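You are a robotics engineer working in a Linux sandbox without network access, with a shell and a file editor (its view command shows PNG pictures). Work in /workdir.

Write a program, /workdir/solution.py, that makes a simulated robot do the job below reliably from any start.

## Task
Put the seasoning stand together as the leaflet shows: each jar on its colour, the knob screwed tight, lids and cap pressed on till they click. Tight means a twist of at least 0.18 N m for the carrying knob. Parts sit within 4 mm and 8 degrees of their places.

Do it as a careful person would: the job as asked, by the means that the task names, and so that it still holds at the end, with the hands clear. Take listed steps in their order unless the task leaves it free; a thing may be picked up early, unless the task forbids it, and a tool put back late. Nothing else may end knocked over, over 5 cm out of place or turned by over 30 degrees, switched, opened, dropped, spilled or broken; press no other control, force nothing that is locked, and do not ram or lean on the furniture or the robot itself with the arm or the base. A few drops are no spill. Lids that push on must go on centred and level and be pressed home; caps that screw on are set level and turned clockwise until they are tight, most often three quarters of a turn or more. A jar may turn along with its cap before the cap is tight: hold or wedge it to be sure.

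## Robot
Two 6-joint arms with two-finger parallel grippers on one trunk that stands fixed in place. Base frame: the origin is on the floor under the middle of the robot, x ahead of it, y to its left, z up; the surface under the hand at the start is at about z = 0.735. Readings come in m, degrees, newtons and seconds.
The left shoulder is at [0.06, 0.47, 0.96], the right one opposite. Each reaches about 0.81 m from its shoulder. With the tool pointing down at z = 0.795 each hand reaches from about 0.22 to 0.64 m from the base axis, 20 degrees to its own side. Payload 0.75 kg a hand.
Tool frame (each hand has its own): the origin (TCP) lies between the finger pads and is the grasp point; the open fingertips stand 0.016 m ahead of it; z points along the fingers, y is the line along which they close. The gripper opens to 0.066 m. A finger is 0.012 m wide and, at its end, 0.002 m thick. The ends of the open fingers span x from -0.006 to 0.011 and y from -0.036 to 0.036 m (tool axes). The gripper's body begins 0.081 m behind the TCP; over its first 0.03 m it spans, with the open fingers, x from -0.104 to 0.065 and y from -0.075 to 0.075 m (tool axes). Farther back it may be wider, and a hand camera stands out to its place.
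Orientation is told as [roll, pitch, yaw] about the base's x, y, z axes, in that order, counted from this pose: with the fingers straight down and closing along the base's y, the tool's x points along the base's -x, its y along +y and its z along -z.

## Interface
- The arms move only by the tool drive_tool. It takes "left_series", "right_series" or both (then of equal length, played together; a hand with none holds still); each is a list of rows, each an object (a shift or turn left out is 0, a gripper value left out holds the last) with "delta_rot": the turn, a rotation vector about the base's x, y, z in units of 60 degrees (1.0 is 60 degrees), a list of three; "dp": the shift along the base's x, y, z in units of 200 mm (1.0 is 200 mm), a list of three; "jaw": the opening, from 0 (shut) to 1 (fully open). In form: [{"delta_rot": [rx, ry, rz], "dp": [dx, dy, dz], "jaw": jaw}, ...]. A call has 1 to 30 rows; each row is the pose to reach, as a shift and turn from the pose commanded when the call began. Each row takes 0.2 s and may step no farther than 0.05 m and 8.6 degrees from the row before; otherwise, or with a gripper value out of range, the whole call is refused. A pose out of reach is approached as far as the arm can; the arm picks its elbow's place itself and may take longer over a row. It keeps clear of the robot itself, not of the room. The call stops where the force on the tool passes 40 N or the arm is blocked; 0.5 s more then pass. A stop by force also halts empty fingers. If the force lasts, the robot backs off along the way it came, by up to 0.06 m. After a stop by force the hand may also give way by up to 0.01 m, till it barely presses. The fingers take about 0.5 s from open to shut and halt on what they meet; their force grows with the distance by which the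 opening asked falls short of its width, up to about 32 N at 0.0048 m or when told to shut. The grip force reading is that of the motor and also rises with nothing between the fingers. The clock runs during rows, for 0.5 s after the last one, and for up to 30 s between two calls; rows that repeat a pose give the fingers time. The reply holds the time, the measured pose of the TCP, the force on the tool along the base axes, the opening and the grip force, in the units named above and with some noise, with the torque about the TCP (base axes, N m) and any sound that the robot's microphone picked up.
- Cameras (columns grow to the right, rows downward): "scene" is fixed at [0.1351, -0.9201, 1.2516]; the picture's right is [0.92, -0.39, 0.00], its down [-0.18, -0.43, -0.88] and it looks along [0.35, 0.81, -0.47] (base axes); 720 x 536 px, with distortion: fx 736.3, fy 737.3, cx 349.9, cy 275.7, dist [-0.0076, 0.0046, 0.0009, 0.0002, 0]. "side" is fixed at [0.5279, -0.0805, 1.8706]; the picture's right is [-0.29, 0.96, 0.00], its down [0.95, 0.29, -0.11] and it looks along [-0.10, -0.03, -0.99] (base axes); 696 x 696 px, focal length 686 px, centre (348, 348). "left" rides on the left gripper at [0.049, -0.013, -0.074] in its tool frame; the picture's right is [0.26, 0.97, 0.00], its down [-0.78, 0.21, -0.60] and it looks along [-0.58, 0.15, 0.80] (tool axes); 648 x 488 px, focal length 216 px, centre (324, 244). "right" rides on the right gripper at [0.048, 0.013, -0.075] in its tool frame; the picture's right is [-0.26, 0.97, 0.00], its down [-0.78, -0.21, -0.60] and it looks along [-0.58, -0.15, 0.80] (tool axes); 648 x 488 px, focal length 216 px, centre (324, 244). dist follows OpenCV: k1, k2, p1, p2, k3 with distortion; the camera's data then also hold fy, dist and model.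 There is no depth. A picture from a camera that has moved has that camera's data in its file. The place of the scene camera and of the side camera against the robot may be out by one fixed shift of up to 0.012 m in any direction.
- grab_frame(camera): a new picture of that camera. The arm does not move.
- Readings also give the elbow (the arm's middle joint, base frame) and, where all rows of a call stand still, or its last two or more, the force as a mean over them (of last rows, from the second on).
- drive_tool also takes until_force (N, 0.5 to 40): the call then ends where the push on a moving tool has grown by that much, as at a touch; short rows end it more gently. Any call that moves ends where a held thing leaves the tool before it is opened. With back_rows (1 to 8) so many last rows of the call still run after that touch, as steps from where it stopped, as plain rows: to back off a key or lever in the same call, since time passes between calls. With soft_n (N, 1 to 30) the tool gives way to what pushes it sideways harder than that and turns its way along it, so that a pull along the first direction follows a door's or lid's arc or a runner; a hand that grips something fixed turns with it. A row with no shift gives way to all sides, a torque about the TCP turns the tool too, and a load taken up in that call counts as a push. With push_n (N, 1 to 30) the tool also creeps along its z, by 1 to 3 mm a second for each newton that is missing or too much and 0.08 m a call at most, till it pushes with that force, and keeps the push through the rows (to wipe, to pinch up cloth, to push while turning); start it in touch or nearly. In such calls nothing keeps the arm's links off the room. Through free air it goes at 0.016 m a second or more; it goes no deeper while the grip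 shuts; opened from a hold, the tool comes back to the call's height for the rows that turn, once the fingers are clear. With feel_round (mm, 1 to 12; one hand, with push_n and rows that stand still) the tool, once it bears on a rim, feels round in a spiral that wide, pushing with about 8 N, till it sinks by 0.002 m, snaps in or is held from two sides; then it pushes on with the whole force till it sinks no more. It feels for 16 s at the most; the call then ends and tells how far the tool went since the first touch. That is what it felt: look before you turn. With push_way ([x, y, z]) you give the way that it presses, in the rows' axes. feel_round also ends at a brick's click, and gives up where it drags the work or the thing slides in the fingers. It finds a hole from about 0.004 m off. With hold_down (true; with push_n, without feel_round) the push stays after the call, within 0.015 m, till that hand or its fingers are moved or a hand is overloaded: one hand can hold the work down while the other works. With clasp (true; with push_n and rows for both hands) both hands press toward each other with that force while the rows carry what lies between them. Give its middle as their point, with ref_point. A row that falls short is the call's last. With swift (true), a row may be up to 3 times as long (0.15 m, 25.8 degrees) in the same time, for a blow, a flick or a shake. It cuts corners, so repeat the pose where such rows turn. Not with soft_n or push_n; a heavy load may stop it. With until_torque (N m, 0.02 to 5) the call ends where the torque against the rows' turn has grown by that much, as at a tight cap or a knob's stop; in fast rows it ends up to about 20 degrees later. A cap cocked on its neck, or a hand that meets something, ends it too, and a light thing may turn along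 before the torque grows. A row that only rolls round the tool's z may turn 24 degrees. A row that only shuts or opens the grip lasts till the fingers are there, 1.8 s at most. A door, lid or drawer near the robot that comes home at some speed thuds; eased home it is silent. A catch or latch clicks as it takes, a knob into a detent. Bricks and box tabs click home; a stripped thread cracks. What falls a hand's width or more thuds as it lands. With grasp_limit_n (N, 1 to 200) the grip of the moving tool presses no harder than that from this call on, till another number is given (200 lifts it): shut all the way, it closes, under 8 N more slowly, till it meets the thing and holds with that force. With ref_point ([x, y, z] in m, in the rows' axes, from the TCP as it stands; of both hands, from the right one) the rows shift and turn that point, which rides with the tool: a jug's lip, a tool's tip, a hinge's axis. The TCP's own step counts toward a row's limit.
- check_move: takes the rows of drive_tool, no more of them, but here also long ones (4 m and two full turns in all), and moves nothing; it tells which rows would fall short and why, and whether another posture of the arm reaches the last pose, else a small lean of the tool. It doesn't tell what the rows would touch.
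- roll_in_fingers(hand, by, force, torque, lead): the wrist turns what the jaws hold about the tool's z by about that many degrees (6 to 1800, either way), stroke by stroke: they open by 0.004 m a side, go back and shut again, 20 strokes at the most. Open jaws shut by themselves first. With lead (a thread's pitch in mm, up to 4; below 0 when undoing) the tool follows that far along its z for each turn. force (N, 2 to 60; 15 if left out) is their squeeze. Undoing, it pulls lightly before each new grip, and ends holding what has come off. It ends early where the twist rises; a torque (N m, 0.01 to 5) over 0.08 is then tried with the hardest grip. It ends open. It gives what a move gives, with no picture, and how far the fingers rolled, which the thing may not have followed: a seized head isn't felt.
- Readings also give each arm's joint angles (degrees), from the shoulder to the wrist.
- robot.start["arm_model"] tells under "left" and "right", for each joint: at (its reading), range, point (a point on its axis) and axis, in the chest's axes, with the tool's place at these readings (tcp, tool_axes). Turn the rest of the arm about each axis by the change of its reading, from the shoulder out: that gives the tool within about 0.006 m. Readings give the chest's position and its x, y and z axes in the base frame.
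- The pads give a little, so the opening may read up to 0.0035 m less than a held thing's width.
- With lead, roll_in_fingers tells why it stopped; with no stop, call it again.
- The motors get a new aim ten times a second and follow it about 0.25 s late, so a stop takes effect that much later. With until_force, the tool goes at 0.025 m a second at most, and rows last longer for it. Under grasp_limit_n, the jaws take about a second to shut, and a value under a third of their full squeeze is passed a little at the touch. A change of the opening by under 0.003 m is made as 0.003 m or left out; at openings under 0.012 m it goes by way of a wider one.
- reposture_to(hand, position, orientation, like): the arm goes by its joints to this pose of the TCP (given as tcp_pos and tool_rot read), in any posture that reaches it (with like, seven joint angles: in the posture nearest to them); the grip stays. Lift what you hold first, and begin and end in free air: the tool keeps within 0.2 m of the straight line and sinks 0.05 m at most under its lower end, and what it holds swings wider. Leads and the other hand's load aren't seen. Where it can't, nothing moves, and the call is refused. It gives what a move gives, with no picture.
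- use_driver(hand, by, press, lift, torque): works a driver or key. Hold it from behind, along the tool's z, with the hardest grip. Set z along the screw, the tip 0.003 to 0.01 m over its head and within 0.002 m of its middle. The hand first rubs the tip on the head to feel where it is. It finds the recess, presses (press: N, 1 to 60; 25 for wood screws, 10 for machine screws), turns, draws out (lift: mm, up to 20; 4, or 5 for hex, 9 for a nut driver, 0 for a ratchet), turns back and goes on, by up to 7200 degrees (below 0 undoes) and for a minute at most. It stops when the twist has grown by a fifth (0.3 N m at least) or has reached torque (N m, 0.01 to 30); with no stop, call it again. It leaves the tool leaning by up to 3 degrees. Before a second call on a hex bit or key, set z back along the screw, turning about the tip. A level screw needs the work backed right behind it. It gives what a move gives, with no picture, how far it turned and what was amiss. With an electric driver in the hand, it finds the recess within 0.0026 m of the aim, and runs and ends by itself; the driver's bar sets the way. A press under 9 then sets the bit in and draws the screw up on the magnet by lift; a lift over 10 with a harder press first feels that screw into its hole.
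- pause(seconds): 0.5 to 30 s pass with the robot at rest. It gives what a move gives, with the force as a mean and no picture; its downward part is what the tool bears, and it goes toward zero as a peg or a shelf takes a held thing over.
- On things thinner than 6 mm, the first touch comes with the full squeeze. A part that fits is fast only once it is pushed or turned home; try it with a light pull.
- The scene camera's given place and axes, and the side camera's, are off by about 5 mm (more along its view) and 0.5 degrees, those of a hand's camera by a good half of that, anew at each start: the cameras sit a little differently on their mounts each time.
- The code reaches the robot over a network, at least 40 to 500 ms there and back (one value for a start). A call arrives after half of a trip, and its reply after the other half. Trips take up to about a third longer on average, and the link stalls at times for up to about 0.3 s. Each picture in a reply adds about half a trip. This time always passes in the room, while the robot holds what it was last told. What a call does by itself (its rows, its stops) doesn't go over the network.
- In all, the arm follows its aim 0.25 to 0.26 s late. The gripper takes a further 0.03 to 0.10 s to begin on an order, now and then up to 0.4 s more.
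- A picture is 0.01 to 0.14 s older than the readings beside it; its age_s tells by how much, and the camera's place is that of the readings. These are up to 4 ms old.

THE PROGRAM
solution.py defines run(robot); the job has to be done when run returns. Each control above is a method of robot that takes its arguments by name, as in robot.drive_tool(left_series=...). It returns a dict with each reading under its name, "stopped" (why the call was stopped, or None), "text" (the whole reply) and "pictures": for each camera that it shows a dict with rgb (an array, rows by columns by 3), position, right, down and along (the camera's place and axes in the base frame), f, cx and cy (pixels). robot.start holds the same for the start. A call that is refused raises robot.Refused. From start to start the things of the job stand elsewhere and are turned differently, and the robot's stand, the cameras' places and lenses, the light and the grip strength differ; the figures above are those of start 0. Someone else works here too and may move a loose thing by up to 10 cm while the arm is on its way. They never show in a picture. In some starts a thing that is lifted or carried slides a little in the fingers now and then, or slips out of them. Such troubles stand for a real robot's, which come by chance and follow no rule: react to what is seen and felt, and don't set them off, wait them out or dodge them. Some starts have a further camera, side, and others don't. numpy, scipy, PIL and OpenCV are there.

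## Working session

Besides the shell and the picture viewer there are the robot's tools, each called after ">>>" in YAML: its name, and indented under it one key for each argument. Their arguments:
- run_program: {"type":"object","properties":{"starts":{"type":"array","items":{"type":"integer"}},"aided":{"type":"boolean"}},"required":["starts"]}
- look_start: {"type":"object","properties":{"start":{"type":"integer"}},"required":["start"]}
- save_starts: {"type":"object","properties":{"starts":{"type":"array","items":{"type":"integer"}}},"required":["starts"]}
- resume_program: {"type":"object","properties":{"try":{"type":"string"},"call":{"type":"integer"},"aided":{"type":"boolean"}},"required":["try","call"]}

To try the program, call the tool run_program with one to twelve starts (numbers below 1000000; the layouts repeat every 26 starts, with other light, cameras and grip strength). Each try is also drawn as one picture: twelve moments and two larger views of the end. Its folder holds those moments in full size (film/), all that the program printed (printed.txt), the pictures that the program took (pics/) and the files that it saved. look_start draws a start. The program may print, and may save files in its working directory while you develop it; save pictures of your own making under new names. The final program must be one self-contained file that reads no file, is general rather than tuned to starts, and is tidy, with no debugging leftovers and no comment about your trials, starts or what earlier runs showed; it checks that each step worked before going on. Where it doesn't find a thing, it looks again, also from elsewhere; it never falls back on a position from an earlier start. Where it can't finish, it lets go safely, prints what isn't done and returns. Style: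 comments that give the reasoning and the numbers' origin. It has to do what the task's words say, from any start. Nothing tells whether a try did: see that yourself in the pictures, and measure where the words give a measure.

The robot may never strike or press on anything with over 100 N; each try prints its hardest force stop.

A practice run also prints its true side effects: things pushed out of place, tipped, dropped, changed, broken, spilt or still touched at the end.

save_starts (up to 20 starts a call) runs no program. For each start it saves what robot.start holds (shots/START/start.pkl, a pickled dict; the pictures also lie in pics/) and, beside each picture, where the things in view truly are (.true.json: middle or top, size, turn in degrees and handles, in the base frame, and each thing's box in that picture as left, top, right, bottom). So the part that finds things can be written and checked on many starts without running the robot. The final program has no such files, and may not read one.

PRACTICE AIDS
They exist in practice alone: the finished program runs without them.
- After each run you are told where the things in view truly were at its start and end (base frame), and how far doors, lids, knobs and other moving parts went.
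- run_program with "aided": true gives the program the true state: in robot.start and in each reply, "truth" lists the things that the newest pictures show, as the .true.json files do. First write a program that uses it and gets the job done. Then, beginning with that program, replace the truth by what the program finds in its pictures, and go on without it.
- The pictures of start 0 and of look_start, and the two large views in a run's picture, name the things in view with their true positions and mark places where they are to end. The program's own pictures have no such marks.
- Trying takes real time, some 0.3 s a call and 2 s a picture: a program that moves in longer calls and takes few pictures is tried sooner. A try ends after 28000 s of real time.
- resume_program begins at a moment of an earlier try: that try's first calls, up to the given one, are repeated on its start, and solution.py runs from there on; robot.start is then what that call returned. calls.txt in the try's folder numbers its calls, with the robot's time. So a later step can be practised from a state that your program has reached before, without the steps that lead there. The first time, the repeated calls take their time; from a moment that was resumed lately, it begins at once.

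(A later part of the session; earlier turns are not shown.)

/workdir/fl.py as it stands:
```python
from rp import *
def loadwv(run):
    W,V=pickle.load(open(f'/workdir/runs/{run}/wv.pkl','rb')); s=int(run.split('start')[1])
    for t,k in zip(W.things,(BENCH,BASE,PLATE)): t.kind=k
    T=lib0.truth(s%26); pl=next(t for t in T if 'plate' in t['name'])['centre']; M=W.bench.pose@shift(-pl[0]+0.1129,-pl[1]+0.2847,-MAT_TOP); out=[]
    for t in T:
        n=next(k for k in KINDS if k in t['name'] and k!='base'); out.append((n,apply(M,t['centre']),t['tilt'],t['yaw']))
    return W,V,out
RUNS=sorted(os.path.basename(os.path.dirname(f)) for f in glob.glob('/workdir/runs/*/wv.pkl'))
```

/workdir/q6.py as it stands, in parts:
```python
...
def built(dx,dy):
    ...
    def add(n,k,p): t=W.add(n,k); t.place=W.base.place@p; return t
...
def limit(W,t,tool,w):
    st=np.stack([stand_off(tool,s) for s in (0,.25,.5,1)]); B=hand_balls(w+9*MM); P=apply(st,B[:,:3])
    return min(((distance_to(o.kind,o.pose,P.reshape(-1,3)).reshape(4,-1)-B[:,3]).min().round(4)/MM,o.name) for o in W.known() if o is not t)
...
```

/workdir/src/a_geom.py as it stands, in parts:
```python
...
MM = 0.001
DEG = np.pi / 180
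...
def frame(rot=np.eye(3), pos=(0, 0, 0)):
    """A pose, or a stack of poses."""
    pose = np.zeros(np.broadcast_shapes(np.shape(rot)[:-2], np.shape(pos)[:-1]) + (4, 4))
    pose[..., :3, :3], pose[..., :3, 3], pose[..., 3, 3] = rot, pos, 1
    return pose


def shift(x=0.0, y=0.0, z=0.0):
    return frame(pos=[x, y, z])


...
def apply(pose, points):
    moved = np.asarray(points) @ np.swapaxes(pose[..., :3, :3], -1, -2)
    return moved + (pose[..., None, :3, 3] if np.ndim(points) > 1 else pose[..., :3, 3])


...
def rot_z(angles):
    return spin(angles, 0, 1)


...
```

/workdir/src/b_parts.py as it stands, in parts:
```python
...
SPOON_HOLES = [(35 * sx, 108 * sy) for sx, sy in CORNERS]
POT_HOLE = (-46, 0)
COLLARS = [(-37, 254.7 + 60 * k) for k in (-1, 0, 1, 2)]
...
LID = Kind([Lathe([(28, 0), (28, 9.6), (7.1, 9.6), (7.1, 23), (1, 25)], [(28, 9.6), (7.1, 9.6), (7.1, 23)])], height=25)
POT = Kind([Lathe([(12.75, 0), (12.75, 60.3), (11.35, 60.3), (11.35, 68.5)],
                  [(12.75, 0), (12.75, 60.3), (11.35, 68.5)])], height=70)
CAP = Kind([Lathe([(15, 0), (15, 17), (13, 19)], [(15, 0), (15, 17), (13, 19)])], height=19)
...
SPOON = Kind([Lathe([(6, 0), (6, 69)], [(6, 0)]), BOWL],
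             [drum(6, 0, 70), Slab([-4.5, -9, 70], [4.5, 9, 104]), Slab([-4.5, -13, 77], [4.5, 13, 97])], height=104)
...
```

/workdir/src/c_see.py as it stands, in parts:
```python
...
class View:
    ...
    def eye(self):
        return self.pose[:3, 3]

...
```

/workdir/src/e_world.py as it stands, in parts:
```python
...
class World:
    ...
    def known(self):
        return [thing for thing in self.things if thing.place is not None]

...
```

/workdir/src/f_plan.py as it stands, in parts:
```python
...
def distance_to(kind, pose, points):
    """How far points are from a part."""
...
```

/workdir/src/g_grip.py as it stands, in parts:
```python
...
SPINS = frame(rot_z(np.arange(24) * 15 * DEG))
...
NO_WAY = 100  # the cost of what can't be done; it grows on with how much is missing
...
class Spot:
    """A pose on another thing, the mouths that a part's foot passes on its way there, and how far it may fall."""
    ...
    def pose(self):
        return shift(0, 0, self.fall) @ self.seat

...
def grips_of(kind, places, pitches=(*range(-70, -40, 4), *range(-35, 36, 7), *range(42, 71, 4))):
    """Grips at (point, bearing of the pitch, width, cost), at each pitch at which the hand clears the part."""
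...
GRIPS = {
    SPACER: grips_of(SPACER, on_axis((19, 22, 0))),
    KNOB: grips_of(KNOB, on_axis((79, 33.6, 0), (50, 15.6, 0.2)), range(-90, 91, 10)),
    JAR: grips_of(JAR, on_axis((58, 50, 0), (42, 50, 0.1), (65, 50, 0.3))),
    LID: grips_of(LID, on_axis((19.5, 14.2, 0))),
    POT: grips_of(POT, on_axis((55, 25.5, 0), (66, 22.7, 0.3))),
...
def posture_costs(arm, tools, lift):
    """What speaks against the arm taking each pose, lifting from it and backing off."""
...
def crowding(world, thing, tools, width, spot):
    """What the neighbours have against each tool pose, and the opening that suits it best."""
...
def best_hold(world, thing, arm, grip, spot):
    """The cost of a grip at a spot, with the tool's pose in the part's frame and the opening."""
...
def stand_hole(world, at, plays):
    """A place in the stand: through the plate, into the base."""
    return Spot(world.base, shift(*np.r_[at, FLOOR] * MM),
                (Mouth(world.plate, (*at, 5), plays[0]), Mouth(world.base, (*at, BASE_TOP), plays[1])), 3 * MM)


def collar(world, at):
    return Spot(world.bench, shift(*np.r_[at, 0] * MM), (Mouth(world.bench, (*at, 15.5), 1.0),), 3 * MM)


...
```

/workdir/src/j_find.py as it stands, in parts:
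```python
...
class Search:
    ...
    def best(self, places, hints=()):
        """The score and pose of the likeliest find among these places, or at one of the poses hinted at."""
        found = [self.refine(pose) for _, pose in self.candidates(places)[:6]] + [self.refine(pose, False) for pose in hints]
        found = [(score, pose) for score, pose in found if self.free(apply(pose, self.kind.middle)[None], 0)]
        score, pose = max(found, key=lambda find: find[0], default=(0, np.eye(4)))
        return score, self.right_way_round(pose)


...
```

View /workdir/v/a.png

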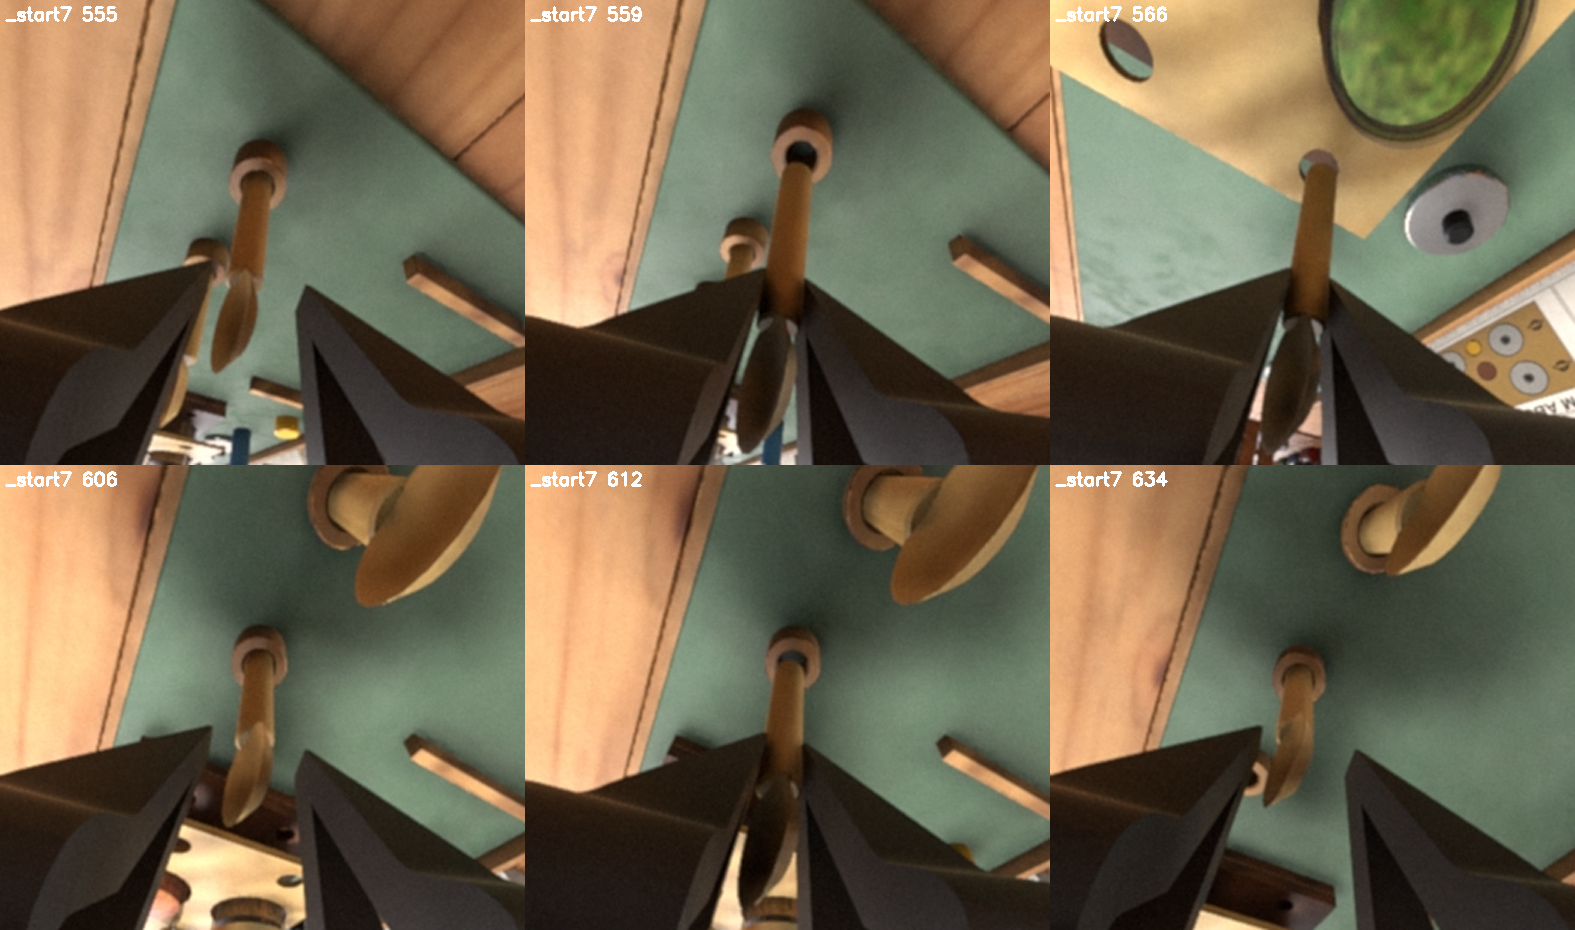

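```bash
cd /workdir && export OMP_NUM_THREADS=1 OPENBLAS_NUM_THREADS=1 && cat > q7.py <<'E'
from q6 import *
import sys
for z in (61,66):
  G=grips_of(SPOON,[((0,0,z),b,12,0) for b in range(0,360,15)],range(0,64,9))
  print('z',z,{p:[int(round(np.arctan2(g.pose[1,1],g.pose[0,1])/DEG-90)%360) for g in G if abs(np.arccos(-g.pose[2,2])/DEG-p)<1 and 0<=(np.arctan2(g.pose[1,1],g.pose[0,1])/DEG-89)%360<180] for p in range(0,64,9)})
  G=grips_of(SPOON,[((0,0,z),90,12,0)],range(0,64,7))
  for dx,dy in ((0,0),(0,0.05),(0,0.1),(0,-0.05),(0.05,-0.05)):
    W,sp=built(dx,dy); print('==',dx,dy)
    for at in SPOON_HOLES+[POT_HOLE,COLLARS[0]]:
        spot=stand_hole(W,at,(1.6,0.7)) if at in SPOON_HOLES+[POT_HOLE] else collar(W,at); spot.fall=0; line=str(at)
        for arm in W.arms:
            if (arm.side=='left')==(at[1]>0) and at[1]!=0: continue
            tools=(spot.pose@frame(rot_z(np.arange(0,360,10)*DEG))[:,None]@np.array([g.pose for g in G])).reshape(-1,4,4); c=posture_costs(arm,tools,spot.lift); ok=np.flatnonzero(c<20)
            if not len(ok): line+=' | %s -'%arm.side; continue
            more,_=crowding(W,sp[0],tools[ok],12*MM,spot); tot=c[ok]+more; k=ok[tot.argmin()]; zz=tools[k][:3,2]
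            line+=' | %s n%d %.1f+%.1f tilt %d brg %d %s'%(arm.side[0],(tot<8).sum(),c[k],more[tot.argmin()],np.arccos(-zz[2])/DEG,np.arctan2(zz[1],zz[0])/DEG,'%.0f %s'%limit(W,sp[0],tools[k],12*MM))
        print(line)
E
python q7.py | cut -c1-330
```

```text
z 61 {0: [75, 90, 105], 9: [75, 90, 105], 18: [75, 90, 105], 27: [75, 90, 105], 36: [75, 90, 105], 45: [75, 90, 105], 54: [60, 75, 90, 105, 120], 63: [0, 60, 75, 90, 105, 120]}
== 0 0
(-35, -108) | l n0 2.3+146.0 tilt 49 brg -50 -6 lid sugar
(-35, 108) | r n12 0.7+0.8 tilt 27 brg 80 4 lid chilli
(35, -108) | left -
(35, 108) | r n0 2.8+16.2 tilt 42 brg 9 1 lid peanut
(-46, 0) | l n23 1.1+0.6 tilt 35 brg -10 8 lid chilli | r n55 0.3+0.6 tilt 14 brg 9 8 lid chilli
(-37, 194.7) | r n12 1.4+0.1 tilt 42 brg 59 20 lid chilli
== 0 0.05
(-35, -108) | l n1 3.1+1.9 tilt 35 brg -80 3 lid sugar
(-35, 108) | r n1 1.5+1.9 tilt 35 brg 80 3 lid chilli
(35, -108) | l n0 2.0+272.2 tilt 49 brg -50 -17 knob
(35, 108) | r n0 3.0+148.7 tilt 42 brg 49 -5 knob
(-46, 0) | l n45 0.6+0.6 tilt 21 brg -10 8 lid chilli | r n51 0.5+0.6 tilt 21 brg 9 8 lid sugar
(-37, 194.7) | right -
== 0 0.1
(-35, -108) | l n9 0.9+0.8 tilt 27 brg -80 4 lid sugar
(-35, 108) | r n0 4.0+142.2 tilt 42 brg 49 -5 lid chilli
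(35, -108) | l n0 2.9+110.7 tilt 49 brg -10 -1 lid sugar
(35, 108) | right -
(-46, 0) | l n55 0.4+0.6 tilt 14 brg -10 8 lid chilli | r n28 1.0+0.6 tilt 27 brg 9 8 lid sugar
(-37, 194.7) | right -
== 0 -0.05
(-35, -108) | left -
(-35, 108) | r n41 0.5+0.4 tilt 21 brg 80 7 lid chilli
(35, -108) | left -
(35, 108) | r n8 2.4+0.9 tilt 49 brg -10 6 lid chilli
(-46, 0) | l n7 1.7+0.9 tilt 42 brg -19 6 lid chilli | r n52 0.3+0.6 tilt 14 brg 9 8 lid chilli
(-37, 194.7) | r n34 0.7+0.0 tilt 35 brg 59 28 lid chilli
== 0.05 -0.05
(-35, -108) | left -
(-35, 108) | r n18 0.8+0.8 tilt 27 brg 80 4 lid chilli
(35, -108) | left -
(35, 108) | r n1 2.7+2.2 tilt 49 brg 0 3 lid chilli
(-46, 0) | l n3 2.7+1.2 tilt 56 brg -19 5 lid chilli | r n52 0.3+0.6 tilt 14 brg 9 8 lid chilli
(-37, 194.7) | r n19 1.1+0.0 tilt 42 brg 49 30 plate
z 66 {0: [75, 90, 105], 9: [75, 90, 105], 18: [75, 90, 105], 27: [75, 90, 105], 36: [75, 90, 105], 45: [75, 90, 105], 54: [60, 75, 90, 105, 120], 63: [60, 75, 90, 105, 120]}
== 0 0
(-35, -108) | l n0 2.5+138.9 tilt 56 brg -40 -4 lid sugar
(-35, 108) | r n19 0.8+0.4 tilt 27 brg 80 7 knob
(35, -108) | left -
(35, 108) | r n1 2.9+4.8 tilt 42 brg 9 2 lid peanut
(-46, 0) | l n34 0.9+0.6 tilt 27 brg -19 7 lid chilli | r n74 0.3+0.4 tilt 14 brg 9 10 lid chilli
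(-37, 194.7) | r n13 1.4+0.0 tilt 42 brg 59 23 lid chilli
== 0 0.05
(-35, -108) | l n1 3.4+0.7 tilt 35 brg -80 5 lid sugar
(-35, 108) | r n1 1.5+0.7 tilt 35 brg 80 5 lid chilli
(35, -108) | l n0 1.9+244.4 tilt 49 brg -50 -14 knob
(35, 108) | r n0 3.1+152.4 tilt 42 brg 49 -5 knob
(-46, 0) | l n55 0.6+0.4 tilt 21 brg -10 10 lid chilli | r n64 0.5+0.4 tilt 21 brg 9 10 lid sugar
(-37, 194.7) | r n1 4.3+0.3 tilt 63 brg 49 9 lid chilli
== 0 0.1
(-35, -108) | l n17 0.7+0.6 tilt 27 brg -70 6 lid sugar
(-35, 108) | r n0 4.2+120.1 tilt 42 brg 49 -2 lid chilli
(35, -108) | l n0 2.8+9.8 tilt 49 brg -10 2 lid pickle
(35, 108) | right -
(-46, 0) | l n73 0.4+0.4 tilt 14 brg -10 10 lid sugar | r n39 0.7+0.6 tilt 27 brg 20 7 lid sugar
(-37, 194.7) | right -
== 0 -0.05
(-35, -108) | left -
(-35, 108) | r n60 0.5+0.2 tilt 21 brg 80 10 lid chilli
(35, -108) | left -
(35, 108) | r n17 1.5+1.0 tilt 35 brg 0 5 lid peanut
(-46, 0) | l n17 1.0+1.2 tilt 35 brg -70 4 lid chilli | r n74 0.3+0.4 tilt 14 brg 9 10 lid chilli
(-37, 194.7) | r n35 0.7+0.0 tilt 35 brg 59 32 lid chilli
== 0.05 -0.05
(-35, -108) | left -
(-35, 108) | r n28 0.8+0.4 tilt 27 brg 80 7 knob
(35, -108) | left -
(35, 108) | r n3 2.6+1.1 tilt 49 brg 0 5 lid chilli
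(-46, 0) | l n5 2.6+0.7 tilt 56 brg -19 6 lid chilli | r n73 0.3+0.4 tilt 14 brg 9 10 lid chilli
(-37, 194.7) | r n21 1.0+0.0 tilt 42 brg 49 34 spoon 1
```

```bash
cd /workdir && export OMP_NUM_THREADS=1 OPENBLAS_NUM_THREADS=1 && cat > q8.py <<'E'
from q6 import *
import sys
def ease(W,t):
    spot=Spot(t,np.eye(4)); best=(1e9,)
    G=GRIPS[t.kind]; tools=SPINS@np.array([g.pose for g in G])[:,None]
    for arm in W.arms:
        c=posture_costs(arm,t.pose@tools,spot.lift).min(1)
        for k in np.argsort(c)[:8]:
            if c[k]<min(best[0],NO_WAY): best=min(best,(best_hold(W,t,arm,G[k],spot)[0],arm.side[0]))
    return best
print({k:sorted({int(round(np.arcsin(-g.pose[2,0])/DEG)) for g in GRIPS[v]}) for k,v in (('lid',LID),('cap',CAP))})
kind={'lid':LID,'pot':POT,'cap':CAP}[sys.argv[1]]
for dx,dy in ((0,0),(0,0.2)):
    W,sp=built(dx,dy); print('==',dx,dy)
    for t in W.things:
        if t.kind is LID and kind is LID: t.place=None
    t=W.add('x',kind)
    ys=np.arange(240,-421,-30); print('    ',' '.join('%4d'%y for y in ys))
    for x in (165,135,105,75,45,15):
        row=[]
        for y in ys:
            t.place=W.bench.pose@shift(x*MM,y*MM,0)
            if min(distance_to(o.kind,o.pose,apply(t.pose,kind.skin)+[0,0,.002]).min() for o in W.known() if o is not t)<1*MM: row.append('   .'); continue
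            e=ease(W,t); row.append('  XX' if e[0]>=NO_WAY else '%3d%s'%(min(99,e[0]),e[1]))
        print('%4d'%x,' '.join(row),flush=True)
E
time python q8.py lid; cat q5.py | head -20
```

```text
{'lid': [-70, -66, -62, -58, -54, -50, -46, -42, -35, -28, -21, -14, -7, 0, 7, 14, 21, 28, 35, 42, 46, 50, 54, 58, 62, 66, 70], 'cap': [-70, -66, -62, -58, -54, -50, -46, -42, -35, -28, -21, -14, -7, 0, 7, 14, 21, 28, 35, 42, 46, 50, 54, 58, 62, 66, 70]}
== 0 0
      240  210  180  150  120   90   60   30    0  -30  -60  -90 -120 -150 -180 -210 -240 -270 -300 -330 -360 -390 -420
 165   0l   0l   1l   1l   1l   3l   XX   XX   XX   2r   1r   1r   0r   0r   0r   0r   0r   0r   0r   0r   0r   0r   0r
 135   0l   0l   0l   0l   1l   4l   XX   XX   XX   4r   2r   0r   0r   0r   0r   0r   0r   0r   0r   0r   0r   0r   0r
 105   0l   0l   0l   0l   4l   XX   XX   XX   XX   XX  17r  15r   1r   0r   0r   0r   0r   0r   0r   0r   0r   0r   0r
  75   0l   0l   0l    .    .    .    .    .    .    .    .    .    .    .   0r   0r   0r   0r   0r   0r   0r   0r   0r
  45   0l   0l   0l    .    .    .    .    .    .    .    .    .    .    .   0r   0r   0r   0r   0r   0r   0r   0r   0r
  15   0l   0l   1l    .    .    .    .    .    .    .    .    .    .    .   0r   0r   0r   0r   0r   0r   0r   0r   0r
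== 0 0.2
      240  210  180  150  120   90   60   30    0  -30  -60  -90 -120 -150 -180 -210 -240 -270 -300 -330 -360 -390 -420
 165   0l   0l   0l   0l   0l   0l   0l   0l   1l   1l   2l   XX   XX   XX   2r   1r   1r   1r   0r   0r   0r   0r   0r
 135   0l   0l   0l   0l   0l   0l   0l   0l   1l   1l   3l   XX   XX   2r   1r   1r   0r   0r   0r   0r   0r   0r   0r
 105   0l   0l   0l   0l   0l   0l   0l   1l  94l  94l   XX   XX  94r   1r   1r   0r   0r   0r   0r   0r   0r   0r   0r
  75   0l   0l   0l    .    .    .    .    .    .    .    .    .    .    .   0r   0r   0r   0r   0r   0r   0r   0r   0r
  45   0l   0l   0l    .    .    .    .    .    .    .    .    .    .    .   0r   0r   0r   0r   0r   0r   0r   0r   0r
  15   0l   0l   0l    .    .    .    .    .    .    .    .    .    .    .   0r   0r   0r   0r   0r   0r   0r   0r   0r
import pickle,numpy as np,glob,re,sys
for d in sorted(glob.glob('runs/%s*'%sys.argv[1])):
    try: L=pickle.load(open(d+'/log.pkl','rb'))
    except Exception: continue
    takes=[(int(l.split()[0]),l.split('TAKE ')[1].split('(')[0]) for l in open(d+'/log.txt') if ' TAKE ' in l]
    lim=int(sys.argv[2]) if len(sys.argv)>2 else 9999
    seen=[]; out=[]
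    for n,k,kw,o in L:
        if n>lim: break
        if k!='grab_frame': continue
        cur=[t for m,t in takes if m<n][-1:] or ['-']
        for t in o.get('truth') or []:
            c=np.array(t['centre']); same=[s for s in seen if s[0]==t['name']]
            s=min(same,key=lambda s:np.linalg.norm(s[1]-c),default=None)
            cnt=4 if ('lid' in t['name'] or 'spoon' in t['name']) else 1
            if s is None or (len(same)<cnt and np.linalg.norm(s[1]-c)>0.02 and n<31): seen.append([t['name'],c,n]); continue
            dd=np.linalg.norm(s[1]-c)
            if dd>0.015 and c[2]<0.8 and abs(c[2]-s[1][2])<0.012 and not (cur[0].split()[0] in t['name'] and n-[m for m,_ in takes if m<n][-1]>5): out.append('%d %s %s->%s(seen %d) cur %s'%(n,t['name'],(s[1][:2]*1e3).round().astype(int),(c[:2]*1e3).round().astype(int),s[2],cur[0]))
            s[1]=c; s[2]=n
    print(d[5:],' ; '.join(out[:5]))
real	0m20.404s
user	0m19.941s
sys	0m0.102s
```

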